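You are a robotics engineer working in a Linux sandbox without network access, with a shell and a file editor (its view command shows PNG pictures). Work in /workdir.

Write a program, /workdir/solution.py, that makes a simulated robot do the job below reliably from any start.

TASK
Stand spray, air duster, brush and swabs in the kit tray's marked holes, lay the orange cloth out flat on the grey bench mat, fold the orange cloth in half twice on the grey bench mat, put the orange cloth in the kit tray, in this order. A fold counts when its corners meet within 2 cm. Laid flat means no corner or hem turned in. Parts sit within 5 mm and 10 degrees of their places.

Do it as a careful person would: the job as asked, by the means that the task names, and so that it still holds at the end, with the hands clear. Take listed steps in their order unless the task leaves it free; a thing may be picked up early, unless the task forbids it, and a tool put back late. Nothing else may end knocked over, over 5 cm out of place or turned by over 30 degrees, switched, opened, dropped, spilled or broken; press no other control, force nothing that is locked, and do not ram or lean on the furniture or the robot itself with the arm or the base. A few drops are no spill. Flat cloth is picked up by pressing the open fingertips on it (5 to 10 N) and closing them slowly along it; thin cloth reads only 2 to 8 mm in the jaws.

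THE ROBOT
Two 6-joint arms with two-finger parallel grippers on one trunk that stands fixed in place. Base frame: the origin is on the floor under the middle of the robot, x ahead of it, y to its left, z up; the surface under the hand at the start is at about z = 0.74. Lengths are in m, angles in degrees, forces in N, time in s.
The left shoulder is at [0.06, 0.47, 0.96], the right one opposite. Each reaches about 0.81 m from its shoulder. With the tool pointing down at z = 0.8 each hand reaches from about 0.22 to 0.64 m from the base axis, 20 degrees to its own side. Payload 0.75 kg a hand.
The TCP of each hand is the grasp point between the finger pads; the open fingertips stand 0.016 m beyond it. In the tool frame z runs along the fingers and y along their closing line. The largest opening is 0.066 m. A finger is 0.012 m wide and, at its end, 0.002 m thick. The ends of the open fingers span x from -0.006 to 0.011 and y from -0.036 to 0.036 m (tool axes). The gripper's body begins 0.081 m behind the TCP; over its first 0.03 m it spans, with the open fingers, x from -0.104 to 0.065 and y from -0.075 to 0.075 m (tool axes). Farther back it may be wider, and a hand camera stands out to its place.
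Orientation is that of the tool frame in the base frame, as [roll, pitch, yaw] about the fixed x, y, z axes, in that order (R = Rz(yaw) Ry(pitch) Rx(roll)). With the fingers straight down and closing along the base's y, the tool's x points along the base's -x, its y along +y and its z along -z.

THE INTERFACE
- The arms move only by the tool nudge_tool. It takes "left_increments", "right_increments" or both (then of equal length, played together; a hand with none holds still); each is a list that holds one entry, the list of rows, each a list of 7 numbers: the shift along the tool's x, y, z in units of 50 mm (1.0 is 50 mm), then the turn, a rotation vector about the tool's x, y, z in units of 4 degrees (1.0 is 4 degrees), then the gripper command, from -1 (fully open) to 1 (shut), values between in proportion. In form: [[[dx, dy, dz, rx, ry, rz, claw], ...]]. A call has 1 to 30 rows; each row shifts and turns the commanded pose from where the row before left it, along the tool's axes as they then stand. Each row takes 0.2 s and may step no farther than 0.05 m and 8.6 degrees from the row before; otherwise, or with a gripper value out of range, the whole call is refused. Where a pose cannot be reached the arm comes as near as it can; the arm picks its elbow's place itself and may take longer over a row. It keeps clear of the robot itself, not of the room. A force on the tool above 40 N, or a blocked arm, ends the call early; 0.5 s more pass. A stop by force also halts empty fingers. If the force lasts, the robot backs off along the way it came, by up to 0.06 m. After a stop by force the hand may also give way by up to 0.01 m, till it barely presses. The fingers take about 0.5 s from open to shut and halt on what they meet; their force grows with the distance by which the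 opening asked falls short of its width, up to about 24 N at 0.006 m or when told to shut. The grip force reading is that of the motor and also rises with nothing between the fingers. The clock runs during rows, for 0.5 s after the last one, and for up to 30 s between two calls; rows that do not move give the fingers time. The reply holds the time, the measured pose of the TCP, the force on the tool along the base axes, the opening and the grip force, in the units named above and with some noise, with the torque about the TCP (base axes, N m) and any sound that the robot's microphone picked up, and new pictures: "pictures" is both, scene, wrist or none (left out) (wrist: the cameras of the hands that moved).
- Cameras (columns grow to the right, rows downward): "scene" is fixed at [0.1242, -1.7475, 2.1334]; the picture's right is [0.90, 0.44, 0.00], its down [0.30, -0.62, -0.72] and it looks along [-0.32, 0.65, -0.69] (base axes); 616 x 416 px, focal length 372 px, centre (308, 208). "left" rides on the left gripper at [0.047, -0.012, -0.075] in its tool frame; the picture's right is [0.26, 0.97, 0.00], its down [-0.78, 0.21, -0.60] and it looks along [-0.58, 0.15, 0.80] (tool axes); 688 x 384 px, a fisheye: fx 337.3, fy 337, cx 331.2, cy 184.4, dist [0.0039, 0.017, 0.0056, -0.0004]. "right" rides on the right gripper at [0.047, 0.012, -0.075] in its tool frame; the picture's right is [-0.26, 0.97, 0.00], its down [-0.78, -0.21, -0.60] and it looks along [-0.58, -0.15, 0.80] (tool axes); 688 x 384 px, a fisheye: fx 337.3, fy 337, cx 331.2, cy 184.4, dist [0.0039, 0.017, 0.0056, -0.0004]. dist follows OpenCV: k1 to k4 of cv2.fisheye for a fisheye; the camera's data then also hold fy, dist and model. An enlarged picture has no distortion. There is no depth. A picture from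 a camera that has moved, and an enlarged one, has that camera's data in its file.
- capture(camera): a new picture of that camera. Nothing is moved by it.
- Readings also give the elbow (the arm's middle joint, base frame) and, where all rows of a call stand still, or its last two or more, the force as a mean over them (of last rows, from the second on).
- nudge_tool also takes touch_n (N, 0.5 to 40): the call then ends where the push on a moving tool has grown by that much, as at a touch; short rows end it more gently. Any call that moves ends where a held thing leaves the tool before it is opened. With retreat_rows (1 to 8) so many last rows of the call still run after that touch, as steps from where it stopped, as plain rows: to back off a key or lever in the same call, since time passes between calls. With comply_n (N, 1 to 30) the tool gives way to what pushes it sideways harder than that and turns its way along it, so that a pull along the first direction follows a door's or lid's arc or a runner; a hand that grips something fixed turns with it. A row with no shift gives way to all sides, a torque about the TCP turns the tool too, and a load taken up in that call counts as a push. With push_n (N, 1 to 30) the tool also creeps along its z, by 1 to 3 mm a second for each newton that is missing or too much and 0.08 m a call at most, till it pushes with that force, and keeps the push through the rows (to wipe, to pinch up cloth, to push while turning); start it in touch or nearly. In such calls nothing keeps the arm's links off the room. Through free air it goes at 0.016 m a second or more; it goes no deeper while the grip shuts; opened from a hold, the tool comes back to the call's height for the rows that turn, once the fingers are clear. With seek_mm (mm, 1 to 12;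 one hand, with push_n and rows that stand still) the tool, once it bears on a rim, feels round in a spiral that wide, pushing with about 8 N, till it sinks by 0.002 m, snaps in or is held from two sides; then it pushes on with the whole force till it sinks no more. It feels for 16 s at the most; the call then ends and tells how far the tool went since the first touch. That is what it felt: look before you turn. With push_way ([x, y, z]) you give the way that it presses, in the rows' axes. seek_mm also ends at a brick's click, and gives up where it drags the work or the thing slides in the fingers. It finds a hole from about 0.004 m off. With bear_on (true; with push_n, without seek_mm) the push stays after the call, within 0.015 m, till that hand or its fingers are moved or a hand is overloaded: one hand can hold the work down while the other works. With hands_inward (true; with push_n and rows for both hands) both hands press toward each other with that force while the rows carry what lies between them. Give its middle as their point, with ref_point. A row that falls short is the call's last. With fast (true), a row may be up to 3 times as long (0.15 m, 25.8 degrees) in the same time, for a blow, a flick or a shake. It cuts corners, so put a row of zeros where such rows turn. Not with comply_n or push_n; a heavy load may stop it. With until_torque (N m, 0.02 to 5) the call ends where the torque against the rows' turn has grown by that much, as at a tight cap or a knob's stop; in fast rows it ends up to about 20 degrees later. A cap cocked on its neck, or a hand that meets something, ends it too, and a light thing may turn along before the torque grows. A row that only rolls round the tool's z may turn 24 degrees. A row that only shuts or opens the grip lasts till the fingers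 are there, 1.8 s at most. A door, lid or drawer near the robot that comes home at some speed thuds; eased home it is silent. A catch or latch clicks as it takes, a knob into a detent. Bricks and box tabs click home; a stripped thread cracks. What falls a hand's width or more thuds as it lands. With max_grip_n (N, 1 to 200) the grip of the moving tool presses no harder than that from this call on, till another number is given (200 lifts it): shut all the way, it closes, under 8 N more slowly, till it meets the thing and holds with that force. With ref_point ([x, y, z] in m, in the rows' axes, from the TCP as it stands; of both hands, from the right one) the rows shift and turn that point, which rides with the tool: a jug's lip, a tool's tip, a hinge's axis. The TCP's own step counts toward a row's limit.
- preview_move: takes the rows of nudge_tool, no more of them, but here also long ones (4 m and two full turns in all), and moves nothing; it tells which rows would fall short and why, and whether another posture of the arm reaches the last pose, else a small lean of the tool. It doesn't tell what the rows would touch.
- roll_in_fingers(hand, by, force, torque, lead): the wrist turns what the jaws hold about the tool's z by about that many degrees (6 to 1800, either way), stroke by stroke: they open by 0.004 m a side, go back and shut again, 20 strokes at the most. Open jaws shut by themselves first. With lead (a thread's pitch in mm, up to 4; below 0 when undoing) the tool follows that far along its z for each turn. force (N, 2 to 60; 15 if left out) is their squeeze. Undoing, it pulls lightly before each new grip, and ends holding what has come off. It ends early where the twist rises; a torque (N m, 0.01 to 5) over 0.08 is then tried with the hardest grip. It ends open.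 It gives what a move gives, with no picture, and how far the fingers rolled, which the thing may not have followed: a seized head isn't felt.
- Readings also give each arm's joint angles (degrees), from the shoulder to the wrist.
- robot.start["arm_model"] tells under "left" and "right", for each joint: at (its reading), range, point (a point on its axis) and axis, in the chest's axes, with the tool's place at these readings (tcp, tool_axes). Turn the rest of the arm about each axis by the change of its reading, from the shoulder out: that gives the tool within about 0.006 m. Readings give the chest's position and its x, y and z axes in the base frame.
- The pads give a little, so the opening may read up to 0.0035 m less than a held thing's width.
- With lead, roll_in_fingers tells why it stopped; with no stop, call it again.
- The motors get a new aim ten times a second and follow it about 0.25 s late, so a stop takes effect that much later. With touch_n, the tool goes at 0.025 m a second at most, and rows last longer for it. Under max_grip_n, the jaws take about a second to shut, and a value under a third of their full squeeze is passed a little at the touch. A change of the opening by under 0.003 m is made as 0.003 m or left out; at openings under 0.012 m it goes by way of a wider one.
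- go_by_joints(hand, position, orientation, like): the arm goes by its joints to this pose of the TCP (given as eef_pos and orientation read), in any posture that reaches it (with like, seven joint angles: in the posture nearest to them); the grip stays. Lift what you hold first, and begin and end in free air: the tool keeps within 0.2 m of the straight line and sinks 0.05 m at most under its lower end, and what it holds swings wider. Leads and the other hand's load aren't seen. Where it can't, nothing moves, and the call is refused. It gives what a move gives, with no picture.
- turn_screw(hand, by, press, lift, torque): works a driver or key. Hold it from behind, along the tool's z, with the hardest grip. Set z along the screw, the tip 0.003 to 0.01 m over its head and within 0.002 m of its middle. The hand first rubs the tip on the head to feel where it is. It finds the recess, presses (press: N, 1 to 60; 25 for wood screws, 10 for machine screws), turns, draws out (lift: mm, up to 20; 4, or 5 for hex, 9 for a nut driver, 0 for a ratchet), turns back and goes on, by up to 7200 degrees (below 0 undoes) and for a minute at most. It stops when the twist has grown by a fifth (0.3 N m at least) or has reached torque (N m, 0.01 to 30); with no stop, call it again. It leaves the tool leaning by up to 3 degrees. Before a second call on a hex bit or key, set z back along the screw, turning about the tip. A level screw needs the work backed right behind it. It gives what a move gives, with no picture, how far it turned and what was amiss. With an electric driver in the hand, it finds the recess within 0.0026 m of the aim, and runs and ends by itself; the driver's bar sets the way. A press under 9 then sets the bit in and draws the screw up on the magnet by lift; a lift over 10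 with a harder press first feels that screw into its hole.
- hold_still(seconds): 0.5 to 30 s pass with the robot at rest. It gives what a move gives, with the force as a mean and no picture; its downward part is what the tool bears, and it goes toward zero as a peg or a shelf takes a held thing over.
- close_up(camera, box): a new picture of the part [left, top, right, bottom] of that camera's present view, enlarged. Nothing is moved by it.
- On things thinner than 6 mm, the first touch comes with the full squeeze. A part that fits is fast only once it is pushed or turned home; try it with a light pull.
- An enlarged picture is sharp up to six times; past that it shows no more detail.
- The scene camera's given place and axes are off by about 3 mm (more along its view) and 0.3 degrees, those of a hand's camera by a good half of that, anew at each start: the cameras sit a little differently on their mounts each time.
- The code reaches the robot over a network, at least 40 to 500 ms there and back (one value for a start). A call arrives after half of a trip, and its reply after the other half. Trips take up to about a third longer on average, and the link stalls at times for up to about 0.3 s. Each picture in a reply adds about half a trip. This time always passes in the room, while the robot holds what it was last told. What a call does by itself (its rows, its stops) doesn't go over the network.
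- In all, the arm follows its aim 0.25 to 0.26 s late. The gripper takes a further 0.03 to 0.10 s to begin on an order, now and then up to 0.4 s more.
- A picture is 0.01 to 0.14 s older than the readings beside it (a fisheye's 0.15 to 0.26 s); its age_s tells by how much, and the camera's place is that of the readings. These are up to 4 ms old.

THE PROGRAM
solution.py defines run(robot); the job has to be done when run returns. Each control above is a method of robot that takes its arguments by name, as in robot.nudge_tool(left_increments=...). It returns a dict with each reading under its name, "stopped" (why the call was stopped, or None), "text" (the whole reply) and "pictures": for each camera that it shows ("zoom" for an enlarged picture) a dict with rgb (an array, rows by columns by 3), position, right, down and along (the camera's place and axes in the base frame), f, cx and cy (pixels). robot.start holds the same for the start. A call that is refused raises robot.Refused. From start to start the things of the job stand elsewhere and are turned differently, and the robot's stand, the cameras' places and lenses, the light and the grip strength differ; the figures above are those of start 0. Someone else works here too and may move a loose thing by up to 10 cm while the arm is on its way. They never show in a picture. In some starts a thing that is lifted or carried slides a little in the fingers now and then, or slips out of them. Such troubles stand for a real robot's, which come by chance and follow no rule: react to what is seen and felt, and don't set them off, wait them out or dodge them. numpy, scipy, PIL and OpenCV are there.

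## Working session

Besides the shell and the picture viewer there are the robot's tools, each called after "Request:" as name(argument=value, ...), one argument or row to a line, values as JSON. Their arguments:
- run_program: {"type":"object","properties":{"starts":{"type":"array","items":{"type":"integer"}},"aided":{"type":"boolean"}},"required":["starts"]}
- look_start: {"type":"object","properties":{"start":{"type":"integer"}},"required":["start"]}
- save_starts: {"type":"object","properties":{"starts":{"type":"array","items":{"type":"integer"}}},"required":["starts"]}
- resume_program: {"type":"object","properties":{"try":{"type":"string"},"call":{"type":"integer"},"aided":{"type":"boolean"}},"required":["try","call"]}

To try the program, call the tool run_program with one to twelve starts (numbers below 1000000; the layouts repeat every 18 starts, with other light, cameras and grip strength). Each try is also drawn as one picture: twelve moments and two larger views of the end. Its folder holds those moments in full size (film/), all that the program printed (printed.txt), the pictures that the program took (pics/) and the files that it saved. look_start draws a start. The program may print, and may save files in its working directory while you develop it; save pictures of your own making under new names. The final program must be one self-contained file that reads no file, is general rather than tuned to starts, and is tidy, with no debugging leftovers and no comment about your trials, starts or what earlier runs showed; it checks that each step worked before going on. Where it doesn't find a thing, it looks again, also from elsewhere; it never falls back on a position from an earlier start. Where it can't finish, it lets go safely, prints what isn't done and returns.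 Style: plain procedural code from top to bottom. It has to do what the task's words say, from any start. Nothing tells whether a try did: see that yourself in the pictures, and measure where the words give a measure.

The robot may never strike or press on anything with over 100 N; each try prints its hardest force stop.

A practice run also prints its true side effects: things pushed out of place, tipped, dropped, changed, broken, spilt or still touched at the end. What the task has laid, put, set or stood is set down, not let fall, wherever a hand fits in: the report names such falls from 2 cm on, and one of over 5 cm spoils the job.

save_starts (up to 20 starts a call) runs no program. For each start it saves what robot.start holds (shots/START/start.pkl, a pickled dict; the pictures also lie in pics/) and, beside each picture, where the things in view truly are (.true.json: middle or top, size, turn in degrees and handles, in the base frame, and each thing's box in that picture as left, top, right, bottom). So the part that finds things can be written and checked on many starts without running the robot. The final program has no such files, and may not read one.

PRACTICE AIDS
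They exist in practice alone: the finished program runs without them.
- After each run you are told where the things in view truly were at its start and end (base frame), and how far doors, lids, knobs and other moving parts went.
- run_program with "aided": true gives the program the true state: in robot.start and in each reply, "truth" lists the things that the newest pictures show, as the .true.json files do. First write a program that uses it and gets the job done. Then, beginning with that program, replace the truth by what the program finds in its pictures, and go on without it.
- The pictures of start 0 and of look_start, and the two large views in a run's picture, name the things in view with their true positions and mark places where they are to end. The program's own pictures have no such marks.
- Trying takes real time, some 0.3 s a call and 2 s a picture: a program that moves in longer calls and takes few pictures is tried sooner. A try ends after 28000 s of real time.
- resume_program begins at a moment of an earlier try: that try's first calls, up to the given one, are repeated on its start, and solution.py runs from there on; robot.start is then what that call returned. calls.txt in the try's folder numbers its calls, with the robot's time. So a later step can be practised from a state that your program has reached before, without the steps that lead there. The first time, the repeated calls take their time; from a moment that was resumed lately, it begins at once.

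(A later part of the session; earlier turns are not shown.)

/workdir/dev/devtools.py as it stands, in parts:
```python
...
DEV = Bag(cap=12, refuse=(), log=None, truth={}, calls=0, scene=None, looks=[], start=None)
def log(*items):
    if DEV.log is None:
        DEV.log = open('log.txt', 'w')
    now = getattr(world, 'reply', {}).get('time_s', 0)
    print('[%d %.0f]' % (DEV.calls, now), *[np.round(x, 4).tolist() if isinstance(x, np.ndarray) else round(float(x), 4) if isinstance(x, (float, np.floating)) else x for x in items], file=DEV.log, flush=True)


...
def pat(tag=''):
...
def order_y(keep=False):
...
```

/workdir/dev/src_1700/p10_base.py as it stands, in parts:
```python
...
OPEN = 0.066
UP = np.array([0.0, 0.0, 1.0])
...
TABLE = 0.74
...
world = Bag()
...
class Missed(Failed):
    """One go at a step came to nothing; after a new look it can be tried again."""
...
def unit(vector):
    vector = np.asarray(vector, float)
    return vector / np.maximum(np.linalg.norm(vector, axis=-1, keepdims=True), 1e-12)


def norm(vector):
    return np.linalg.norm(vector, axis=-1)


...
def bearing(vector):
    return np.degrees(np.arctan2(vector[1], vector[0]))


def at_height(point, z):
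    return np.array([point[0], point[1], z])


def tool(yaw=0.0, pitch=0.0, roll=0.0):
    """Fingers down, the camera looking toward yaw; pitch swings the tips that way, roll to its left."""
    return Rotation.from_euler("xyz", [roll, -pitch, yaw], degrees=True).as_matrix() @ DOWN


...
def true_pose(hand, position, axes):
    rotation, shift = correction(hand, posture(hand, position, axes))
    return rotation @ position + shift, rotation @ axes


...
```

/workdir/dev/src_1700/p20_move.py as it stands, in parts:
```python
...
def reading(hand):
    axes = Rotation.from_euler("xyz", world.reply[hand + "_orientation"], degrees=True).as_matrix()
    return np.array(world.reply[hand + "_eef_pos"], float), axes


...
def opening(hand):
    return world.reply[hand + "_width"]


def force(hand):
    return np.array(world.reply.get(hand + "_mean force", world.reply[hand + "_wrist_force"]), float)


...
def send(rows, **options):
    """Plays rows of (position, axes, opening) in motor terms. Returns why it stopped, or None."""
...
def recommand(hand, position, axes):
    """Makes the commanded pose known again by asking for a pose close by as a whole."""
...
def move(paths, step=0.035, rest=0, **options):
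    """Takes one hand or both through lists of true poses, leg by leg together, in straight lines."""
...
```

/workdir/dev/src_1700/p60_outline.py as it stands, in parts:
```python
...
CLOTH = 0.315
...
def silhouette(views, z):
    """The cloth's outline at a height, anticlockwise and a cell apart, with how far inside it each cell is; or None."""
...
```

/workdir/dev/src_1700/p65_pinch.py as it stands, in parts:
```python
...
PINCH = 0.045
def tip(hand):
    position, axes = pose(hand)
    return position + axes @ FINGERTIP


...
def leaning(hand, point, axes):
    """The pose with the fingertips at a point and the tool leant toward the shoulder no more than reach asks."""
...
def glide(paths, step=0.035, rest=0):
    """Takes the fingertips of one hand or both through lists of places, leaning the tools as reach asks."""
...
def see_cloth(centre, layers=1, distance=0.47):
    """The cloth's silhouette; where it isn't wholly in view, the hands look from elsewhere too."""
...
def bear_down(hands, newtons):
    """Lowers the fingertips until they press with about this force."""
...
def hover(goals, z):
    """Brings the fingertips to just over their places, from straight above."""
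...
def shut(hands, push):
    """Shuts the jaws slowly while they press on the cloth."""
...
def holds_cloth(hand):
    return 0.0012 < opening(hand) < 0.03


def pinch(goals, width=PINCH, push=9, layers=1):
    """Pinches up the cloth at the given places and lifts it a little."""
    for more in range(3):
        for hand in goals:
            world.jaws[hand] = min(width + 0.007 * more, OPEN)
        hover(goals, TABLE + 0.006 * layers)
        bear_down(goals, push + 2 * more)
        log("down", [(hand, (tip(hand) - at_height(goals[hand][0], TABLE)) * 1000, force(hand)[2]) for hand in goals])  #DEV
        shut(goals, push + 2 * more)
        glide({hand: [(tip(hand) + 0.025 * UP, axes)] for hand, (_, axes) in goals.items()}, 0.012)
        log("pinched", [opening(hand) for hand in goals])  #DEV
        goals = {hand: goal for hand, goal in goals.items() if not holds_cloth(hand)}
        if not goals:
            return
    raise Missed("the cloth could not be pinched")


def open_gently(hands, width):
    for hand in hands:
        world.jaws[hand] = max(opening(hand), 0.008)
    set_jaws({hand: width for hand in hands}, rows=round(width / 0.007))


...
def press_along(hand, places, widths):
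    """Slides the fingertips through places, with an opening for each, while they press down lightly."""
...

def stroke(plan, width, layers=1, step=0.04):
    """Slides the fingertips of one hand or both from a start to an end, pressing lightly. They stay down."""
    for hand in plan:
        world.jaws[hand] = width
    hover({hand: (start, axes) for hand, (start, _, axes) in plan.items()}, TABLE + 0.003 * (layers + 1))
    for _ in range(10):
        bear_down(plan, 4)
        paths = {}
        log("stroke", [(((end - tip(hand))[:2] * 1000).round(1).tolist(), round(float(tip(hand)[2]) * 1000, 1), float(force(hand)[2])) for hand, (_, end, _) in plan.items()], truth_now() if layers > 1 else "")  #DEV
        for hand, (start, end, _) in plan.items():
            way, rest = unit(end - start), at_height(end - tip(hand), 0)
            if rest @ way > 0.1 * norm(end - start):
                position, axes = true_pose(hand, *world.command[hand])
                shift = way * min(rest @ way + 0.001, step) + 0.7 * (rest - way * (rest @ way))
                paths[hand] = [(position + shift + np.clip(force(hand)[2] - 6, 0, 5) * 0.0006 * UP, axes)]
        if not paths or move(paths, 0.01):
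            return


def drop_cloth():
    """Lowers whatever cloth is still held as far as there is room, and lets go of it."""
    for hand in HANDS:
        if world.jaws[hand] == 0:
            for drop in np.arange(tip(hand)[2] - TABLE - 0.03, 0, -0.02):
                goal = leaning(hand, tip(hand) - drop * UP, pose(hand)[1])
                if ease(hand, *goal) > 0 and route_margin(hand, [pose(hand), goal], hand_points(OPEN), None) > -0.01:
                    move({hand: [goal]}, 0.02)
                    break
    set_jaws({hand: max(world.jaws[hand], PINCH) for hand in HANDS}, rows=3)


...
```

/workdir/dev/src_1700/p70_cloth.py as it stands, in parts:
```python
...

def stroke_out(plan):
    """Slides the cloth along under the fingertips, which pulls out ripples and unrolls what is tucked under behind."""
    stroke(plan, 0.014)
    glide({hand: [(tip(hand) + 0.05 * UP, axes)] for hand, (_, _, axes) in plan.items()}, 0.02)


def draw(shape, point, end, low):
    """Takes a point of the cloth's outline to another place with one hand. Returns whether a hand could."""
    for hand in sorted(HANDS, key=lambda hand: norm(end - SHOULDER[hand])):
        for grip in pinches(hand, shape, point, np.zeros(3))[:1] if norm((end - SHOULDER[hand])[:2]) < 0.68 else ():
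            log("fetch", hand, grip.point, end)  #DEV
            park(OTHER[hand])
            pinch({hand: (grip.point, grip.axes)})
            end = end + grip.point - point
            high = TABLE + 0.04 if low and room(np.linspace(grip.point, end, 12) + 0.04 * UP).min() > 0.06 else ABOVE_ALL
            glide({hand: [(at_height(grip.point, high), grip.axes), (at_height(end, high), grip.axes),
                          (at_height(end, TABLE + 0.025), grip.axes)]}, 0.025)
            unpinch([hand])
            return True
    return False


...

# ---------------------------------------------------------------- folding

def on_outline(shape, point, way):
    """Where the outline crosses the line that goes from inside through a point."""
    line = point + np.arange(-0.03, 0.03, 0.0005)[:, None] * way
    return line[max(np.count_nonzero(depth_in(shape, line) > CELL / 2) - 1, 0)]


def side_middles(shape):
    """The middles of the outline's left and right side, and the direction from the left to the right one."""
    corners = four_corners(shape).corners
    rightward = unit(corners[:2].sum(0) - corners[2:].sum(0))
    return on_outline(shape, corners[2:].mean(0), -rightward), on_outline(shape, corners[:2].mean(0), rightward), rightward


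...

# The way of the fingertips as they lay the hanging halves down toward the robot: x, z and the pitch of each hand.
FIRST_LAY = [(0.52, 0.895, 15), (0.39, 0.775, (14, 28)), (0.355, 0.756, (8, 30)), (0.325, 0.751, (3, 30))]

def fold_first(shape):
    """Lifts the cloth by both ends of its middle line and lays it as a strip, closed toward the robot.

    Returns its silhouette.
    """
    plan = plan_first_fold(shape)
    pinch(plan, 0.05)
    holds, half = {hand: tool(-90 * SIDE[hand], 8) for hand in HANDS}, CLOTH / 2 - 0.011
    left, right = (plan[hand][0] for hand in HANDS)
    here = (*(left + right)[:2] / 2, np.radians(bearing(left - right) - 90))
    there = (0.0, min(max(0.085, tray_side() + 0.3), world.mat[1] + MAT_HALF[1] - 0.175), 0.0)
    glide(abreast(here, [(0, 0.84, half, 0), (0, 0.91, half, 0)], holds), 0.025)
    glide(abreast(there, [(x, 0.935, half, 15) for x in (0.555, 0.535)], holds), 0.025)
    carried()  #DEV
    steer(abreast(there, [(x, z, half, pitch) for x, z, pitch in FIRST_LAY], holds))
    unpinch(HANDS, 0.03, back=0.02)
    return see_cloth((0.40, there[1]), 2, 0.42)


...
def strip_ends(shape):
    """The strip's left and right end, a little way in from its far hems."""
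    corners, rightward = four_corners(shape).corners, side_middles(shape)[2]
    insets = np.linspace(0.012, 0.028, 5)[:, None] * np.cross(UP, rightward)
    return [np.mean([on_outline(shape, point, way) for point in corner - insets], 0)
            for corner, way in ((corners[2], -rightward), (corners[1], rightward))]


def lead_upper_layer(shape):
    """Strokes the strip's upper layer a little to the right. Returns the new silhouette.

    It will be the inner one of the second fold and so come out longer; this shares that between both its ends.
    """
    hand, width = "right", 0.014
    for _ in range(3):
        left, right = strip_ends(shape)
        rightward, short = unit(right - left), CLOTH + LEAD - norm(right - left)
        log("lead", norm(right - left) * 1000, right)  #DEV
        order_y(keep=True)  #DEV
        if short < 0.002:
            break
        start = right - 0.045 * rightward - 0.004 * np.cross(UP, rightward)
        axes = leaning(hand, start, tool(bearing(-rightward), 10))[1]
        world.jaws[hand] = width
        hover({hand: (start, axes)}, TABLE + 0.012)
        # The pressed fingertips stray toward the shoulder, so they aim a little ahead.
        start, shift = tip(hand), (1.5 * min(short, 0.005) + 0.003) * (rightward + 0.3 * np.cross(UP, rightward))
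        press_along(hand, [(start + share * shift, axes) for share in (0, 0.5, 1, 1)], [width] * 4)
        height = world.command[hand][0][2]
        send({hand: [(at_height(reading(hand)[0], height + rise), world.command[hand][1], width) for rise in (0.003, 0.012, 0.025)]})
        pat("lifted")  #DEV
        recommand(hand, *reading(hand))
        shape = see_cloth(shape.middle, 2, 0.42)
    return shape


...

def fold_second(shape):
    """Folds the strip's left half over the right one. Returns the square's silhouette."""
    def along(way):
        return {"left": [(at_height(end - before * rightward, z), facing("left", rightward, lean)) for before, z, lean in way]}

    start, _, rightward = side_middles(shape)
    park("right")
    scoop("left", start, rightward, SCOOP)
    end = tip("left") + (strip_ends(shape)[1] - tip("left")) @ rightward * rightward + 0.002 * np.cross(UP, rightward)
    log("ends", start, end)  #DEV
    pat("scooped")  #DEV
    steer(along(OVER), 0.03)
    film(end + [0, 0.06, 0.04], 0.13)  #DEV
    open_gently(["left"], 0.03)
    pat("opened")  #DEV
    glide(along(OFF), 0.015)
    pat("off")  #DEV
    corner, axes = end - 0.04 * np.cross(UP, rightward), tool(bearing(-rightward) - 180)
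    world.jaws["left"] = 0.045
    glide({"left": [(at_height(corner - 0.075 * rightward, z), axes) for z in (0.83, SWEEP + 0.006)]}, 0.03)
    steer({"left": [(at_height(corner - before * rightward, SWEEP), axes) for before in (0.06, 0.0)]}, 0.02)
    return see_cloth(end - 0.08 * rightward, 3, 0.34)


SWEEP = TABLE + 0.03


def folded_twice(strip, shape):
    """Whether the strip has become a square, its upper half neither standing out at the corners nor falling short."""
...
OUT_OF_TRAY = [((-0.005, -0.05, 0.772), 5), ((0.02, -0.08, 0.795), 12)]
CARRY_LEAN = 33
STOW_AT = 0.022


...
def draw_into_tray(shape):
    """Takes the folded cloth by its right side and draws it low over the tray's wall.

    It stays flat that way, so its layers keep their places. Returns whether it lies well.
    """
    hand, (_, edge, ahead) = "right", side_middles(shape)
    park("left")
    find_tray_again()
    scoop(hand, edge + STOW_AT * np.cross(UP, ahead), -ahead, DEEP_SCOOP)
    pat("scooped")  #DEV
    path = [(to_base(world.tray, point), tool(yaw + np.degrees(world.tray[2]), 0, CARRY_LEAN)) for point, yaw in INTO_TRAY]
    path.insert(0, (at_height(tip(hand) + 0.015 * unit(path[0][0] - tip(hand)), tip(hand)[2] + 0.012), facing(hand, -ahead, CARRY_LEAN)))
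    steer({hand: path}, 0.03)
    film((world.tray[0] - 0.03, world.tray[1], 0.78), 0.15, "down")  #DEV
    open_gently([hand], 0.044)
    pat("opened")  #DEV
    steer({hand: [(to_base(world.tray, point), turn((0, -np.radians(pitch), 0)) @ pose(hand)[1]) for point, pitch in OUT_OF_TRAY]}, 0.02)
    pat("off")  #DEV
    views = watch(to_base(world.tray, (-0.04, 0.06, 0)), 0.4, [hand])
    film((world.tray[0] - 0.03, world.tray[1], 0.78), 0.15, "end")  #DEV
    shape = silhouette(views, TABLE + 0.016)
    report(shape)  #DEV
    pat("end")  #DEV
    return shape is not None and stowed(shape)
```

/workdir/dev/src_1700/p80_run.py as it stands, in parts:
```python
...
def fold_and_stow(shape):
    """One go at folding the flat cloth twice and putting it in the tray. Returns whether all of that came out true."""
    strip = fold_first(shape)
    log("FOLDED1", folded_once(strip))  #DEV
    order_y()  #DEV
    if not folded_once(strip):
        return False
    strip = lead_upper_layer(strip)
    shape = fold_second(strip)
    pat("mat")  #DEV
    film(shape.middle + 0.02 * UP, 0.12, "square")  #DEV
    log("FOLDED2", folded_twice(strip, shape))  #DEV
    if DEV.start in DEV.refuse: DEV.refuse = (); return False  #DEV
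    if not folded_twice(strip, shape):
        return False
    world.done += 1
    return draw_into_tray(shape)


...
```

```bash
cd /workdir; cat dev/src/p50*.py
```

```text
# ---------------------------------------------------------------- standing the items in the tray

PAD = np.array([0.003, 0.0, 0.0])
CAMERA = np.array([0.047, 0.0, -0.075])
BACK_OFF = 0.085
LEAN = 6.0
STEEPEST = 61
STOCK_LOOKS = [(0.34, 0.16, 1.05, 0, 5, 0), (0.40, 0.32, 1.02, -55, 8, 0)]


def look_closely(point, distance=0.26):
    """Pictures of a point from several sides, by the nearer hand."""
    hand, views = min(HANDS, key=lambda hand: norm(point - SHOULDER[hand]) + 0.03 * SIDE[hand]), []
    make_way(hand)
    world.jaws[hand] = OPEN
    for swing in (-70, 0, 70):
        for pitch, share in ((22, 1), (32, 0.7), (45, 0.4), (10, 1), (-15, 1)):
            axes = tool(bearing(point - SHOULDER[hand]) + share * swing, pitch)
            goal = point - axes @ (CAMERA + [0, 0, distance]), axes
            if ease(hand, *goal) > 3 and room(swept(hand_points(OPEN), [goal])).min() > 0.02:
                if not travel(hand, goal, rest=1):
                    views.append(look(hand))
                break
    return views


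def take_stock(views, doubted=None):
    """Notes where the cloth and the loose items are; one that has fallen, or is doubted, is looked at closely."""
    map_heap(views)
    for name in sorted(ITEMS.keys() - world.filled):
        world.places.pop(name, None)
        place = find_item(name, views)
        if place is not None and (name == doubted or not stands(place)):
            world.places[name] = place
            place = find_item(name, views + look_closely(place[0] + 0.04 * place[1])) or place
        if place is not None:
            world.places[name] = place
        log("stock", name, place)  #DEV


def look_round(places):
    views = []
    for place in places:
        goals = {hand: mirrored(hand, *place) for hand in HANDS}
        move({hand: [(at_height(pose(hand)[0], max(pose(hand)[0][2], 0.93)), pose(hand)[1]), goals[hand]]
              for hand in HANDS}, 0.045, rest=1)
        views += [look(hand) for hand in HANDS]
    return views


def search_items(doubted=None):
    """Looks round until every item that is still to be placed has been found."""
    views = []
    for places in (STOCK_LOOKS, SURVEY[1:5], SECOND_SURVEY):
        views += look_round(places)
        take_stock(views, doubted)
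        if len(world.places) == len(ITEMS):
            return


def hole_point(name, z=RACK_TOP):
    return to_base(world.tray, (HOLE_X, HOLES[name][0], z))


def note_filled_holes():
    for name in world.filled:
        world.places[name] = hole_point(name, TRAY_FLOOR), UP


def find_tray_again():
    """Looks for the tray anew, as someone may have moved it."""
    views = look_closely(to_base(world.tray, (0.06, 0, RACK_TOP)), 0.36)
    frame = search_tray(views)
    log("tray again", frame, world.tray)  #DEV
    if frame is not None and (abs(frame - world.tray) > (0.008, 0.008, 0.03)).any():
        world.tray = frame
        for view in views:
            mark_rack(view, 5)
        if any(view.marks for view in views):
            adjust(views, 1.5, slice(37, 40))
        note_filled_holes()


def jaw_gap(name):
    return min(2 * max(ITEMS[name].radius, ITEMS[name].cap) + 0.024, OPEN)


def backed_off(goal, distance=BACK_OFF):
    return goal[0] - distance * unit(goal[1][:, 2] - UP), goal[1]


def in_tool(goal, place):
    return goal[1].T @ (place[0] - goal[0]), goal[1].T @ place[1]


def in_base(goal, hold):
    return goal[0] + goal[1] @ hold[0], goal[1] @ hold[1]


def held_place(hand):
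    return in_base(pose(hand), world.held[hand])


def upright_pose(hold, foot, yaw, lean=(0, 0, 0)):
    """The tool's pose that has a held item upright, or leaning (way and degrees), with its foot at a point."""
    axes = turn(np.cross(UP, np.radians(lean))) @ tilt_to(tool(yaw) @ hold[1]).T @ tool(yaw)
    return foot - axes @ hold[0], axes


def merit(hand, name, goal, lift=0.07, least=0.004):
    """How good a pose at an item is, for room round the hand and for reach; below 0 it won't do."""
    poses = [goal, backed_off(goal), (goal[0] + UP * lift, goal[1])]
    reach = min(ease(hand, *each) for each in poses)
    if reach < 1.5 or abs(tool_angles(hand, goal[1])[0] + 45 * SIDE[hand]) > 170:
        return -1.0
    cloud = swept(hand_points(jaw_gap(name)), between(hand, goal, poses[1], np.linspace(0, 1, 6)))
    gap = min(room(cloud, name, cloth=False).min(), cloth_distance(cloud).min() + 0.006, cloud[..., 2].min() - TABLE + 0.006)
    return -1.0 if gap < least else min(gap / 0.018, 1) + 0.5 * min(reach / 10, 1)


def grip_point(name, place):
    """Where the pads go: an item that lies is gripped in its middle, so that it doesn't swing round."""
    return place[0] + place[1] * (ITEMS[name].grip if place[1][2] > 0.7 else max(ITEMS[name].height / 2, 0.05))


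def grip_pose(name, place, axes):
    """The tool's pose for gripping an item, with the fingertips no lower than the mat."""
    position = grip_point(name, place) - axes @ PAD
    lowest = swept(hand_points(jaw_gap(name))[:2 * len(FINGER_POINTS)], [(position, axes)])[..., 2].min()
    return position + np.clip(TABLE + 0.001 - lowest, 0, 0.013) * UP, axes


def grips(hand, name):
    """The ways in which a hand can grip an item, the best first.

    Their pitch is that of the tool against the item; past STEEPEST the item can't be stood up from that grip.
    """
    place = foot, axis = world.places[name]
    outward = bearing(foot - SHOULDER[hand])
    pitches, first = (18, 27, 36, 45, 54), outward
    if not stands(place):
        pitches, first = (*pitches, STEEPEST, -42, -48, 75, 90, 105, 120, 135, -75, -90, -105, -120), bearing(axis)
    found = []
    for pitch, swing in product(pitches, range(-180, 180, 15)):
        axes = tilt_to(axis) @ tool(first + swing, pitch)
        if axes[2, 2] > -0.4 or abs(axes[2, 1]) > 0.35:
            continue
        goal = grip_pose(name, place, axes)
        value = merit(hand, name, goal, least=0.004 if stands(place) else 0.001)
        if value > 0:
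            sight = np.linspace(goal[0] + axes @ CAMERA, foot + 0.015 * axis, 12)
            failures = sum(other == hand and norm(turn_between(tried, axes)) < 0.4 for other, tried in world.failed_grips)
            cost = (abs(abs(pitch) - 27) / 60 + 0.3 * (pitch < 0) + 0.8 * (abs(pitch) > STEEPEST) + 5 * abs(axes[2, 1])
                    + abs((tool_angles(hand, axes)[0] - outward + 180) % 360 - 180) / 300 + 0.3 * failures
                    + 0.4 * (room(sight, name, cloth=False).min() < 0.008))
            found.append(Bag(value=value - cost, hand=hand, goal=goal, pitch=pitch))
    return sorted(found, key=lambda grip: -grip.value)


def best_grip(name):
    return max(grips("left", name) + grips("right", name), key=lambda grip: grip.value, default=None)


def can_be_stood_up(name):
    grip = best_grip(name)
    return grip is not None and abs(grip.pitch) <= STEEPEST


def hole_yaw(name, hold):
    """The merit of the right hand's best yaw for putting a held item in its hole, and that yaw."""
    return max((merit("right", name, upright_pose(hold, hole_point(name, TRAY_FLOOR), yaw), 0.06) - 0.001 * rank, yaw)
               for rank, yaw in enumerate((75, 60, 90, 45, 105, 30, 15, 0)))


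def grip_for_hole(name):
    """The right hand's best grip with which the item can go straight into its hole, or None."""
    fits = {}
    for grip in grips("right", name) if stands(world.places[name]) else ():
        if grip.pitch not in fits:
            fits[grip.pitch] = grip.pitch <= 45 and hole_yaw(name, in_tool(grip.goal, world.places[name]))[0] > 0
        if fits[grip.pitch]:
            return grip
    return None


def free_spot(hand, name, lying):
    """Where to set a held item down so that it can be gripped better: its foot, the tool's yaw and the item's lean.

    It is stood where the right hand can take it, or laid with its cap toward this hand's shoulder.
    """
    item, hold, known = ITEMS[name], world.held[hand], world.places[name]
    spots = to_base(world.mat, level_grid(0.03 - np.array(MAT_HALF), np.subtract(MAT_HALF, 0.03), TABLE, 0.02)).reshape(-1, 3)
    spots = spots[basin_depth(spots) < 0]
    gaps = np.minimum(room(spots + UP * 0.01, name), room(spots + UP * 0.08, name)) - item.radius - 0.04 * lying
    far = np.max([norm((spots - SHOULDER[each])[:, :2]) for each in (hand, hand if lying else "right")], 0)
    order = np.argsort(np.maximum(far, 0.45 if lying else 0.55) - 2 * np.minimum(gaps, 0.04) + 0.02 * norm(spots - pose(hand)[0]))
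    try:
        for handy, spot in product((True, False), spots[order][gaps[order] > 0.015][:60]):
            options = []
            for rank, swing in enumerate((0, 30, -30, 60, -60, 120, -120, 180, 150, -150)):
                yaw = bearing(spot - SHOULDER[hand]) + swing
                axis = -np.sign(hold[1][0]) * heading(yaw) if lying else UP
                foot, lean = spot + lying * (item.radius * UP - item.height / 2 * axis), 90 * lying * axis
                if not lying or axis @ unit(SHOULDER[hand] - spot) > 0.4:
                    value = merit(hand, name, upright_pose(hold, foot + 0.006 * lying * UP, yaw, lean), 0.06)
                    options.append((value - 0.001 * rank, foot, yaw, lean))
            value, foot, yaw, lean = max(options, key=lambda option: option[0])
            world.places[name] = foot, unit(lean) if lying else UP
            if value > 0 and (not handy or (can_be_stood_up(name) if lying else grip_for_hole(name))):
                return foot, yaw, lean
        raise Failed("there is no free place on the mat for the " + name)
    finally:
        world.places[name] = known


def holds_item(hand, name):
    item = ITEMS[name]
    return 2 * min(item.radius, item.cap) - 0.006 < opening(hand) < 2 * max(item.radius, item.cap) + 0.004


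def pick_item(hand, name, goal):
    """Grips an item, aiming anew just before, and lifts it. Returns whether it is held."""
    place, axes = world.places[name], goal[1]
    world.jaws[hand] = jaw_gap(name)
    if travel(hand, backed_off(goal)):
        return False
    for distance in (BACK_OFF, 0.04):
        if move({hand: [backed_off(goal, distance)]}, 0.02, rest=1):
            return False
        view = look(hand, NEAR)
        seen, count = fit_item(name, world.places[name], [view], SLIDING)
        log("aim", name, count, likeness(name, seen, [view]), (seen[0] - world.places[name][0]) * 1000, seen[1] - place[1])  #DEV
        if count < 16 or norm(grip_point(name, seen) - grip_point(name, place)) > 0.015:
            return False
        world.places[name], goal = seen, grip_pose(name, seen, axes)
    if move({hand: [goal]}, 0.012):
        return False
    move({hand: [(goal[0] + (goal[0] - pose(hand)[0]) * [1, 1, 0], axes)]})
    set_jaws({hand: 2 * ITEMS[name].radius - 0.008}, rows=5)
    set_jaws({hand: 0.0})
    log("gripped", name, opening(hand), world.reply[hand + "_grip_force"], (pose(hand)[0] - goal[0]) * 1000)  #DEV
    if not holds_item(hand, name):
        return False
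    foot, axis = in_tool(pose(hand), seen)
    world.held[hand] = world.grasp = foot * [1, 0, 1], unit(axis * [1, 0, 1])
    move({hand: [(pose(hand)[0] + UP * (0.04 if seen[1][2] > 0.7 else 0.06), pose(hand)[1])]}, 0.015, rest=1)
    return check_hold(hand, name) is not None


def let_go(hand, name):
    """Opens the jaws round an item and draws back from it."""
    world.held.pop(hand, None)
    world.jaws[hand] = opening(hand)
    set_jaws({hand: jaw_gap(name)}, rows=3)
    move({hand: [backed_off(pose(hand), 0.03), backed_off(pose(hand))]}, 0.015)


def check_hold(hand, name):
    """Looks at how the item sits in the fingers now. Returns the picture, or None if the item is gone."""
    for again in (False, True):
        if again:
            move({hand: [(pose(hand)[0] + 0.02 * UP, pose(hand)[1])]}, rest=1)
        if not holds_item(hand, name):
            return None
        view = look(hand, NEAR)
        place = find_in_fingers(name, view, in_base(pose(hand), world.grasp))
        if place is not None:
            log("hold", name, (in_tool(pose(hand), place)[0] - world.held[hand][0]) * 1000, np.degrees(in_tool(pose(hand), place)[1] - world.held[hand][1]))  #DEV
            world.held[hand] = in_tool(pose(hand), place)
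            break
    outline = project(view, item_points(name, held_place(hand)))
    cv2.fillConvexPoly(view.clear, cv2.convexHull(np.round(outline).astype(np.int32)), 0)
    return view


def carry(hand, name, foot, yaw, lean=(0, 0, 0)):
    """Takes the held item's foot to a point. Returns a picture from there, or None if that fails."""
    for _ in range(4):
        points = np.vstack([hand_points(opening(hand)), item_points(name, world.held[hand])])
        stopped = travel(hand, upright_pose(world.held[hand], foot, yaw, lean), points, name, 0.03)
        view = check_hold(hand, name)
        if view is None or not stopped and norm(held_place(hand)[0] - foot - 0.008 * UP) < 0.022:
            return view
    return None


def guide(hand, yaw, foot, lean=(0, 0, 0)):
    """Brings the held item's foot down to a point, making up for how it trails. Returns the point to aim at."""
    aim = foot
    for height in (0.012, 0.005, 0.0):
        move({hand: [upright_pose(world.held[hand], aim + height * UP, yaw, lean)]}, 0.008)
        aim = aim + 0.8 * np.clip(foot - held_place(hand)[0], -0.005, 0.005) * [1, 1, 0]
    return aim


def lower(hand, yaw, aim, floor, limit, lean=(0, 0, 0)):
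    """Lowers the held item in small steps until its foot is down at the floor or the upward force is at the limit."""
    for _ in range(20):
        if force(hand)[2] > limit or held_place(hand)[0][2] < floor:
            break
        aim = aim - 0.0015 * UP
        move({hand: [upright_pose(world.held[hand], aim, yaw, lean)]})
    log("lowered", held_place(hand)[0] * 1000, (held_place(hand)[0] - aim) * 1000, force(hand), limit)  #DEV
    return aim


def put_down(hand):
    """Lowers the held item from where it is until it touches what is under it."""
    position, axes = pose(hand)
    move({hand: [(position - (held_place(hand)[0][2] - TABLE) * UP, axes)]}, 0.005, touch_n=8)


def set_on_mat(hand, name, lying):
    """Sets the held item down where it can be gripped better. Returns whether it got there."""
    for _ in range(3):
        foot, yaw, lean = free_spot(hand, name, lying)
        log("spot", foot, yaw, lean)  #DEV
        if carry(hand, name, foot + 0.035 * UP, yaw, lean) is not None:
            aim = guide(hand, yaw, foot + (0.006 + 0.006 * lying) * UP, lean)
            lower(hand, yaw, aim, foot[2] - 0.008, force(hand)[2] + 3, lean)
            world.places[name] = at_height(held_place(hand)[0], foot[2]), unit(lean) if lying else UP
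            return True
        if not holds_item(hand, name):
            return False
    put_down(hand)
    return False


def refit_tray(view, name):
    """Corrects the tray's frame from a picture of an item's hole. Returns whether that hole is seen."""
    shifts = level_grid((-0.02, -0.02), (0.0201, 0.0201), 0, 0.001).reshape(-1, 3)
    ring = np.array([heading(angle) for angle in range(0, 360, 12)])
    inner, outer = (project(view, hole_point(name) + shifts[:, None] + (HOLES[name][1] + gap) * ring)
                    for gap in (-0.0012, 0.0012))
    seen = np.minimum(sample(view.clear, inner), sample(view.clear, outer)) > 0.99
    dark = sample(view.grey, outer) < 0.75 * np.percentile(view.grey, 97)
    scores = (seen * dark * np.clip((sample(view.light, outer) - sample(view.light, inner)) / 0.25, -1, 1)).mean(1)
    log("hole", scores.max(), shifts[scores.argmax()] * 1000)  #DEV
    if scores.max() < 0.3:
        return False
    world.tray = world.tray + shifts[scores.argmax()]
    view.marks = []
    mark_rack(view, 6)
    if view.marks:
        adjust([view], 2, slice(37, 39), 2)
    note_filled_holes()
    return True


def enter_hole(name, yaw, camera, side):
    """Lowers the item into its hole: straight, or leaning to a side, its low edge first. Returns whether it went in."""
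    hand, way = "right", side * heading(yaw + 90)
    lean = LEAN * way
    edge = ITEMS[name].radius * np.sin(np.radians(norm(lean)))
    aim = guide(hand, yaw, hole_point(name, RACK_TOP + edge + 0.004) - 0.0025 * way, lean)
    free = min(force(hand)[2], 1.0)
    if side:
        aim = lower(hand, yaw, aim, RACK_TOP - edge - 0.001, free + 2, lean) + 0.0035 * way - 0.003 * UP
        move({hand: [upright_pose(world.held[hand], aim + 0.003 * way + 0.002 * UP, yaw, lean),
                     upright_pose(world.held[hand], aim, yaw)]}, 0.002)
        aim = aim - 0.001 * way
    aim = lower(hand, yaw, aim, RACK_TOP - 0.008, free + (5 if side else 3))
    foot = held_place(hand)[0]
    if foot[2] < RACK_TOP - 0.008 and force(hand)[2] < free + 5:
        aim = aim + (TRAY_FLOOR + 0.006 - foot[2]) * UP
        move({hand: [upright_pose(world.held[hand], aim, yaw)]}, 0.004)
        lower(hand, yaw, aim, TRAY_FLOOR - 0.006, free + 5)
        if held_place(hand)[0][2] < TRAY_FLOOR + 0.008:
            return True
    elif not side and abs(foot[2] - RACK_TOP) < 0.008:
        # The foot rests on the rack, which tells how far from the camera it is.
        world.held[hand] = in_tool(pose(hand), (foot + (foot - camera) * (RACK_TOP - foot[2]) / (foot - camera)[2],
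                                                held_place(hand)[1]))
    move({hand: [upright_pose(world.held[hand], at_height(held_place(hand)[0], RACK_TOP + 0.03), yaw)]}, 0.008)
    return False


def stand_in_hole(name):
    """Puts the item that the right hand holds into its hole. Returns whether it went in."""
    hand = "right"
    for sides in ((0, 0, 1), (0, -1), (0, 1)):
        value, yaw = hole_yaw(name, world.held[hand])
        view = carry(hand, name, hole_point(name) + 0.035 * UP, yaw) if value > 0 else None
        if view is None or hole_yaw(name, world.held[hand])[0] < 0:
            return False
        if refit_tray(view, name):
            camera = hole_point(name) + view.position - held_place(hand)[0]
            if any(enter_hole(name, yaw, camera, side) for side in sides):
                world.places[name] = hole_point(name, TRAY_FLOOR), UP
                return True
    return False


def sits_in_hole(name, view):
    """Whether the item's colour is seen where it would stand out of the rack."""
    item = ITEMS[name]
    heights = np.linspace(RACK_TOP - TRAY_FLOOR + 0.004, item.band[1] - 0.004, 8)
    pixels = project(view, on_item((hole_point(name, TRAY_FLOOR), UP), view, item.radius, heights, (-0.4, 0, 0.4))[0])
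    view.tints = {}
    log("sits", name, (sample(tint(view, name, HELD_COLOURS), pixels) > 1).mean())  #DEV
    return (sample(tint(view, name, HELD_COLOURS), pixels) > 1).mean() > 0.6


def stand_item(name):
    """Stands an item in its hole, by way of the mat where the right hand can't take it as it is."""
    world.failed_grips = []
    for _ in range(12):
        if name not in world.places:
            search_items()
        if name not in world.places:
            raise Failed("the " + name + " was not found")
        if norm(world.places[name][0] - hole_point(name, TRAY_FLOOR)) < 0.008 and world.places[name][1][2] > 0.99:
            world.filled.add(name)
            return
        direct = grip_for_hole(name)
        grip = direct or best_grip(name)
        if grip is None:
            raise Failed("no hand can get at the " + name)
        hand = grip.hand
        log("plan", name, hand, bool(direct), grip.pitch, tool_angles(hand, grip.goal[1]))  #DEV
        make_way(hand)
        held = pick_item(hand, name, grip.goal)
        entered = held and direct and stand_in_hole(name)
        lying = abs(grip.pitch) > STEEPEST
        set_down = held and not entered and holds_item(hand, name) and set_on_mat(hand, name, lying)
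        let_go(hand, name)
        if entered and sits_in_hole(name, look(hand, NEAR)):
            world.filled.add(name)
            return
        if held and direct:
            find_tray_again()
        if not set_down:
            world.failed_grips.append((hand, grip.goal[1]))
        if lying or not set_down:
            search_items(name)
    raise Failed("the " + name + " could not be stood in its hole")
```

```bash
cd /workdir; python3 - <<'EOF'
import re
p='dev/src/p70_cloth.py'; s=open(p).read()
old=s[s.index('def lead_upper_layer(shape):'):s.index('def fold_second(shape):')]
new='''def strip_length(shape):
    return norm(np.subtract(*strip_ends(shape)))


def lead_upper_layer(shape):
    """Strokes the strip's upper layer a little to the right. Returns the new silhouette.

    It will be the inner one of the second fold and so come out longer; this shares that between both its ends.
    """
    hand, width = "right", 0.014
    for length in (0.0095, 0.0055, 0.007):
        left, right = strip_ends(shape)
        log("lead", norm(right - left) * 1000, right)  #DEV
        order_y(keep=True)  #DEV
        if strip_length(shape) > LED_LENGTH[0]:
            break
        rightward = unit(right - left)
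        start = right - 0.045 * rightward - 0.004 * np.cross(UP, rightward)
        axes = leaning(hand, start, tool(bearing(-rightward), 10))[1]
        world.jaws[hand] = width
        hover({hand: (start, axes)}, TABLE + 0.012)
        # The pressed fingertips stray toward the shoulder, so they aim a little ahead.
        start, shift = tip(hand), length * (rightward + 0.45 * np.cross(UP, rightward))
        press_along(hand, [(start + share * shift, axes) for share in (0, 0.5, 1, 1)], [width] * 4)
        position, axes = world.command[hand]
        send({hand: [(at_height(reading(hand)[0], position[2] + rise), axes, width) for rise in (0.003, 0.012, 0.025)]})
        pat("lifted")  #DEV
        recommand(hand, *reading(hand))
        shape = see_cloth(shape.middle, 2, 0.42)
    return shape


'''
s=s.replace(old,new)
s=s.replace('''

SWEEP = TABLE + 0.03
''','')
old=s[s.index('# The way of the fingertips as they lay the hanging halves'):s.index('def fold_first(shape):')]
s=s.replace(old,'')
s=s.replace('''# ---------------------------------------------------------------- folding

''','''# ---------------------------------------------------------------- folding

# The way of the fingertips as they lay the hanging halves down toward the robot: x, z and the pitch of each hand.
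FIRST_LAY = [(0.52, 0.895, 15), (0.39, 0.775, (14, 28)), (0.355, 0.756, (8, 30)), (0.325, 0.751, (3, 30))]
# How long the strip may look once its upper layer has been given a lead.
LED_LENGTH = (CLOTH + 0.0082, CLOTH + 0.019)
# The way of the fingertips that carry the strip's left end over: how far before its right end, z, and the tool's lean.
OVER = [(0.277, 0.78, 38), (0.24, 0.815, 22), (0.165, 0.835, 15), (0.112, 0.815, 10), (0.063, 0.785, 5), (0.041, 0.765, 0)]
OFF = [(0.012, 0.775, 0), (-0.006, 0.82, 0)]
# The height at which the fingertips then sweep the closed corner flat.
SWEEP = TABLE + 0.03


''')
open(p,'w').write(s)

p='dev/src/p65_pinch.py'; s=open(p).read()
old=s[s.index('def stroke(plan'):s.index('def drop_cloth')]
new='''def stroke(plan):
    """Slides the fingertips of both hands from a start to an end, pressing lightly, and lifts them.

    The cloth comes along, which pulls out ripples and unrolls what is tucked under behind.
    """
    for hand in plan:
        world.jaws[hand] = 0.014
    hover({hand: (start, axes) for hand, (start, _, axes) in plan.items()}, TABLE + 0.006)
    for _ in range(10):
        bear_down(plan, 4)
        paths = {}
        for hand, (start, end, _) in plan.items():
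            way, rest = unit(end - start), at_height(end - tip(hand), 0)
            if rest @ way > 0.1 * norm(end - start):
                position, axes = true_pose(hand, *world.command[hand])
                shift = way * min(rest @ way + 0.001, 0.04) + 0.7 * (rest - way * (rest @ way))
                paths[hand] = [(position + shift + np.clip(force(hand)[2] - 6, 0, 5) * 0.0006 * UP, axes)]
        if not paths or move(paths, 0.01):
            break
    glide({hand: [(tip(hand) + 0.05 * UP, axes)] for hand, (_, _, axes) in plan.items()}, 0.02)


'''
s=s.replace(old,new)
old=s[s.index('def pinch(goals'):s.index('def open_gently')]
new='''def pinch(goals, width=PINCH):
    """Pinches up the cloth at the given places and lifts it a little."""
    for more in range(3):
        for hand in goals:
            world.jaws[hand] = min(width + 0.007 * more, OPEN)
        hover(goals, TABLE + 0.006)
        bear_down(goals, 9 + 2 * more)
        log("down", [(hand, (tip(hand) - at_height(goals[hand][0], TABLE)) * 1000, force(hand)[2]) for hand in goals])  #DEV
        shut(goals, 9 + 2 * more)
        glide({hand: [(tip(hand) + 0.025 * UP, axes)] for hand, (_, axes) in goals.items()}, 0.012)
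        log("pinched", [opening(hand) for hand in goals])  #DEV
        goals = {hand: goal for hand, goal in goals.items() if not holds_cloth(hand)}
        if not goals:
            return
    raise Missed("the cloth could not be pinched")


'''
s=s.replace(old,new)
open(p,'w').write(s)

p='dev/src/p70_cloth.py'; s=open(p).read()
old=s[s.index('def stroke_out(plan):'):s.index('def draw(shape')]
s=s.replace(old,'').replace('stroke_out(plan)','stroke(plan)')
s=s.replace('''CARRY_LEAN = 33
STOW_AT = 0.022
''','''CARRY_LEAN = 33
''').replace('edge + STOW_AT * np.cross','edge + 0.022 * np.cross')
open(p,'w').write(s)

p='dev/src/p80_run.py'; s=open(p).read()
s=s.replace('''    strip = lead_upper_layer(strip)
    shape = fold_second(strip)
''','''    strip = lead_upper_layer(strip)
    log("LED", strip_length(strip) * 1000)  #DEV
    order_y(keep=True)  #DEV
    if not LED_LENGTH[0] < strip_length(strip) < LED_LENGTH[1]:
        return False
    shape = fold_second(strip)
''')
open(p,'w').write(s)
EOF
grep -n "pinch(\|stroke(\|unpinch(" dev/src/*.py; python3 dev/build.py /tmp/final.py final; python3 -m pyflakes /tmp/final.py; wc /tmp/final.py; awk 'length>120' /tmp/final.py | wc -l;  awk 'length>130' /tmp/final.py; sh dev/sp.sh 128_start11 128_start13 | grep -v "PAT press\|scooped\|STOP" | cut -c1-150
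```

```text
dev/src/p65_pinch.py:170:def pinch(goals, width=PINCH):
dev/src/p65_pinch.py:193:def unpinch(hands, width=0.035, back=0.05):
dev/src/p65_pinch.py:245:def stroke(plan):
dev/src/p70_cloth.py:64:    pinch({hand: (grip.point, grip.axes) for hand, grip in plan.grips.items()})
dev/src/p70_cloth.py:70:    unpinch(HANDS, 0.03)
dev/src/p70_cloth.py:74:def plan_stroke(shape):
dev/src/p70_cloth.py:104:            pinch({hand: (grip.point, grip.axes)})
dev/src/p70_cloth.py:109:            unpinch([hand])
dev/src/p70_cloth.py:195:        plan = plan_stroke(shape) if strokes < 3 else None
dev/src/p70_cloth.py:200:                stroke(plan)
dev/src/p70_cloth.py:254:    pinch(plan, 0.05)
dev/src/p70_cloth.py:263:    unpinch(HANDS, 0.03, back=0.02)
  2229  13745 108882 /tmp/final.py
37
    places = [(edge + under * inward + aside * along + (width / 2 + 0.001) * turn(along * np.radians(lean) * -SIDE[hand]) @ inward,
        if (within_mat(end, 0.03) and room(end + 0.05 * UP) > 0.04 and plan_lift(there, Bag(ends=hem.ends + shift, length=hem.length))
    path.insert(0, (at_height(tip(hand) + 0.015 * unit(path[0][0] - tip(hand)), tip(hand)[2] + 0.012), facing(hand, -ahead, CARRY_LEAN)))
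    steer({hand: [(to_base(world.tray, point), turn((0, -np.radians(pitch), 0)) @ pose(hand)[1]) for point, pitch in OUT_OF_TRAY]}, 0.02)
== 128_start11
[423 590] FOLDED1 True
[423 590] STRIP upper-lower right [4 0 5] left [3 -1 8] ORDER [1 2 3 0]
[423 590] lead 319.4785 [0.4507 0.0616 0.74]
[423 590] STRIP upper-lower right [4 0 5] left [3 -1 8] ORDER [1 2 3 0]
[431 609] PAT lifted K [464 219 747] x [2 3 1 -5] y [-156 -161 154 162] z [3 10 11 3] SPREAD 322 0.52 0.766 tips [[339 318 1058] [444 101 751]]
[435 616] lead 330.4002 [0.429 0.0485 0.74]
[435 616] STRIP upper-lower right [-13 -14 4] left [11 -18 8] ORDER [1 2 3 0]
[463 662] PAT opened K [462 64 748] x [-1 -13 7 7] y [-2 -16 9 10] z [3 4 7 20] SPREAD 32 0.27 0.805 tips [[391 95 764] [318 -301 1019]]
[464 664] PAT off K [462 64 747] x [-2 -14 8 8] y [-2 -16 9 9] z [3 3 5 17] SPREAD 33 0.27 0.796 tips [[386 51 808] [318 -301 1019]]
[473 677] PAT mat K [463 64 747] x [-2 -14 8 7] y [-2 -16 9 9] z [3 3 5 17] SPREAD 34 0.27 0.773 tips [[360 219 974] [375 27 975]]
[474 677] square cloth [[0.47 0.074 0.757] [0.461 0.062 0.743] [0.449 0.048 0.743] [0.471 0.074 0.745]] 0.27 0.773
[474 677] square [6.3198 36.5825] -3.9177
[474 677] FOLDED2 False
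[474 677] square [6.3198 36.5825] -3.9177
[594 863] FOLDED1 True
[594 863] STRIP upper-lower right [7 0 7] left [6 1 5] ORDER [2 3 0 1]
[594 863] lead 320.744 [0.4492 0.0604 0.74]
[594 863] STRIP upper-lower right [7 0 7] left [6 1 5] ORDER [2 3 0 1]
[602 882] PAT lifted K [461 219 747] x [0 5 2 -7] y [-155 -159 155 159] z [5 12 8 3] SPREAD 317 0.51 0.758 tips [[339 319 1056] [441 99 754]]
[606 889] lead 325.4069 [0.4349 0.0516 0.74]
[606 889] STRIP upper-lower right [-2 -7 7] left [12 -10 4] ORDER [2 3 0 1]
[634 930] PAT opened K [454 63 763] x [1 -1 4 -3] y [-2 -9 -1 12] z [5 12 35 39] SPREAD 21 0.26 0.793 tips [[388 97 765] [319 -299 1016]]
[635 932] PAT off K [455 60 753] x [0 -2 4 -2] y [1 -6 -4 8] z [4 9 15 23] SPREAD 14 0.26 0.775 tips [[383 57 805] [319 -299 1016]]
[644 945] PAT mat K [455 60 753] x [0 -2 4 -2] y [1 -6 -4 8] z [4 9 15 23] SPREAD 14 0.26 0.774 tips [[360 223 974] [369 25 971]]
[645 945] square cloth [[0.46 0.056 0.755] [0.453 0.068 0.763] [0.455 0.061 0.744] [0.454 0.054 0.749]] 0.26 0.774
[645 945] square [0.6937 9.0778] -5.332
[645 945] FOLDED2 True
[645 945] square [0.6937 9.0778] -5.332
[688 1009] PAT opened K [374 -265 780] x [1 0 1 -1] y [-5 -5 -5 14] z [12 43 50 57] SPREAD 19 0.24 0.803 tips [[318 302 1019] [323 -218 766]]
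[693 1014] PAT off K [371 -277 756] x [5 -4 -1 -1] y [6 -9 -7 9] z [8 11 17 26] SPREAD 18 0.25 0.783 tips [[318 302 1019] [370 -271 795]]
[696 1017] PAT end K [371 -277 756] x [5 -4 -1 -1] y [6 -9 -7 9] z [8 11 17 26] SPREAD 18 0.25 0.783 tips [[318 302 1019] [275 -244 1032]]
[696 1017] END
== 128_start13
[353 462] FOLDED1 True
[353 462] STRIP upper-lower right [1 0 6] left [3 3 5] ORDER [1 2 3 0]
[353 462] lead 321.7091 [0.4473 -0.0456 0.74]
[353 462] STRIP upper-lower right [1 0 6] left [3 3 5] ORDER [1 2 3 0]
[361 479] PAT lifted K [466 110 746] x [-1 -1 4 -1] y [-157 -160 159 158] z [3 9 9 3] SPREAD 319 0.5 0.771 tips [[353 226 1058] [438 -11 749]]
[365 485] lead 321.6528 [0.4442 -0.0496 0.74]
[365 485] STRIP upper-lower right [1 -2 6] left [6 0 5] ORDER [1 2 3 0]
[373 501] PAT lifted K [465 104 746] x [-2 -6 9 -1] y [-153 -164 154 164] z [3 9 7 3] SPREAD 328 0.51 0.77 tips [[345 226 1058] [431 -20 750]]
[377 506] lead 325.8675 [0.4373 -0.0574 0.74]
[377 506] STRIP upper-lower right [-6 -11 5] left [10 -11 4] ORDER [1 2 3 0]
[405 547] PAT opened K [468 -41 757] x [-5 -11 6 10] y [-8 -19 4 23] z [3 8 29 27] SPREAD 46 0.27 0.784 tips [[395 -11 763] [319 -300 1017]]
[406 549] PAT off K [469 -42 753] x [-6 -12 7 10] y [-7 -18 2 23] z [3 7 18 23] SPREAD 46 0.28 0.771 tips [[387 -53 794] [319 -300 1017]]
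[415 562] PAT mat K [469 -42 753] x [-6 -12 8 10] y [-7 -18 2 23] z [3 7 18 23] SPREAD 46 0.28 0.77 tips [[371 119 968] [373 -80 975]]
[416 562] square cloth [[0.479 -0.019 0.763] [0.463 -0.049 0.743] [0.457 -0.06 0.747] [0.476 -0.04 0.758]] 0.28 0.77
[416 562] square [7.4791 31.25] -13.007
[416 562] FOLDED2 False
[416 562] square [7.4791 31.25] -13.007
[573 854] FOLDED1 True
[573 854] STRIP upper-lower right [1 -2 9] left [0 2 6] ORDER [0 1 2 3]
[573 854] lead 321.4132 [0.4414 -0.0433 0.74]
[573 854] STRIP upper-lower right [1 -2 9] left [0 2 6] ORDER [0 1 2 3]
[581 870] PAT lifted K [462 114 746] x [-4 -3 4 3] y [-156 -159 159 157] z [3 12 8 3] SPREAD 318 0.49 0.77 tips [[351 225 1058] [434 -8 751]]
[585 876] lead 322.3378 [0.4405 -0.0454 0.74]
[585 876] STRIP upper-lower right [1 -3 10] left [4 0 5] ORDER [0 1 2 3]
[593 892] PAT lifted K [461 108 746] x [-4 -10 11 2] y [-152 -164 153 163] z [3 11 8 3] SPREAD 327 0.5 0.77 tips [[344 229 1057] [426 -15 749]]
[597 897] lead 325.7348 [0.4295 -0.053 0.74]
[597 897] STRIP upper-lower right [-8 -12 8] left [10 -11 5] ORDER [0 1 2 3]
[625 943] PAT opened K [457 -41 762] x [0 -8 7 1] y [-3 -15 7 12] z [3 11 35 39] SPREAD 28 0.26 0.795 tips [[389 -6 763] [317 -300 1018]]
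[626 945] PAT off K [458 -44 754] x [0 -8 7 2] y [1 -11 2 8] z [3 10 19 24] SPREAD 22 0.27 0.786 tips [[383 -48 794] [317 -300 1018]]
[635 959] PAT mat K [458 -44 754] x [0 -8 7 2] y [1 -11 2 8] z [3 10 19 24] SPREAD 22 0.27 0.777 tips [[367 122 969] [367 -72 975]]
[636 959] square cloth [[0.457 -0.044 0.743] [0.449 -0.056 0.75] [0.464 -0.042 0.759] [0.459 -0.036 0.764]] 0.27 0.777
[636 959] square [8.7205 23.676] -5.3594
[636 959] FOLDED2 False
[636 959] square [8.7205 23.676] -5.3594
[740 1178] FOLDED1 True
[740 1178] STRIP upper-lower right [6 5 1] left [1 4 6] ORDER [2 3 0 1]
[740 1178] lead 321.2292 [0.4462 -0.0433 0.74]
[740 1178] STRIP upper-lower right [6 5 1] left [1 4 6] ORDER [2 3 0 1]
[748 1195] PAT lifted K [466 113 745] x [-4 2 1 0] y [-160 -154 159 156] z [3 4 9 3] SPREAD 319 0.5 0.759 tips [[351 224 1058] [439 -8 751]]
[752 1201] lead 323.3617 [0.445 -0.0453 0.74]
[752 1201] STRIP upper-lower right [6 6 1] left [1 3 6] ORDER [2 3 0 1]
[760 1217] PAT lifted K [466 111 745] x [-5 1 4 1] y [-161 -155 159 158] z [3 4 9 3] SPREAD 320 0.5 0.761 tips [[346 226 1057] [432 -15 750]]
[764 1222] lead 321.4984 [0.4455 -0.0474 0.74]
[764 1222] STRIP upper-lower right [6 6 1] left [3 1 6] ORDER [2 3 0 1]
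[772 1239] PAT lifted K [465 108 745] x [-8 -2 7 2] y [-160 -154 156 158] z [3 4 9 3] SPREAD 319 0.51 0.762 tips [[345 226 1057] [434 -16 748]]
[804 1284] PAT opened K [463 -41 762] x [-6 0 5 1] y [-12 -7 3 15] z [3 4 40 39] SPREAD 27 0.26 0.791 tips [[389 -6 763] [321 -302 1020]]
[805 1286] PAT off K [464 -45 752] x [-6 0 5 2] y [-8 -3 -1 13] z [3 4 17 23] SPREAD 22 0.26 0.772 tips [[385 -45 795] [321 -303 1020]]
[814 1300] PAT mat K [464 -45 752] x [-6 0 5 2] y [-8 -3 -1 13] z [3 4 17 23] SPREAD 22 0.26 0.771 tips [[366 127 969] [372 -71 975]]
[815 1300] square cloth [[0.468 -0.046 0.757] [0.465 -0.032 0.763] [0.457 -0.053 0.743] [0.463 -0.048 0.744]] 0.26 0.771
[815 1300] square [0.0 8.0931] -0.976
[815 1300] FOLDED2 True
[815 1300] square [0.0 8.0931] -0.976
[857 1362] PAT opened K [393 -365 782] x [0 -3 3 -1] y [-1 -7 -4 13] z [30 37 46 55] SPREAD 20 0.24 0.795 tips [[319 303 1016] [335 -325 763]]
[862 1368] PAT off K [388 -380 762] x [-3 -3 2 3] y [-2 -6 -7 15] z [11 17 26 36] SPREAD 22 0.26 0.78 tips [[319 303 1016] [376 -377 795]]
[865 1370] PAT end K [388 -380 763] x [-3 -3 2 3] y [-2 -6 -7 15] z [12 17 26 36] SPREAD 22 0.26 0.779 tips [[319 303 1017] [274 -340 1033]]
[865 1370] END
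python3.13: No module named pyflakes
```

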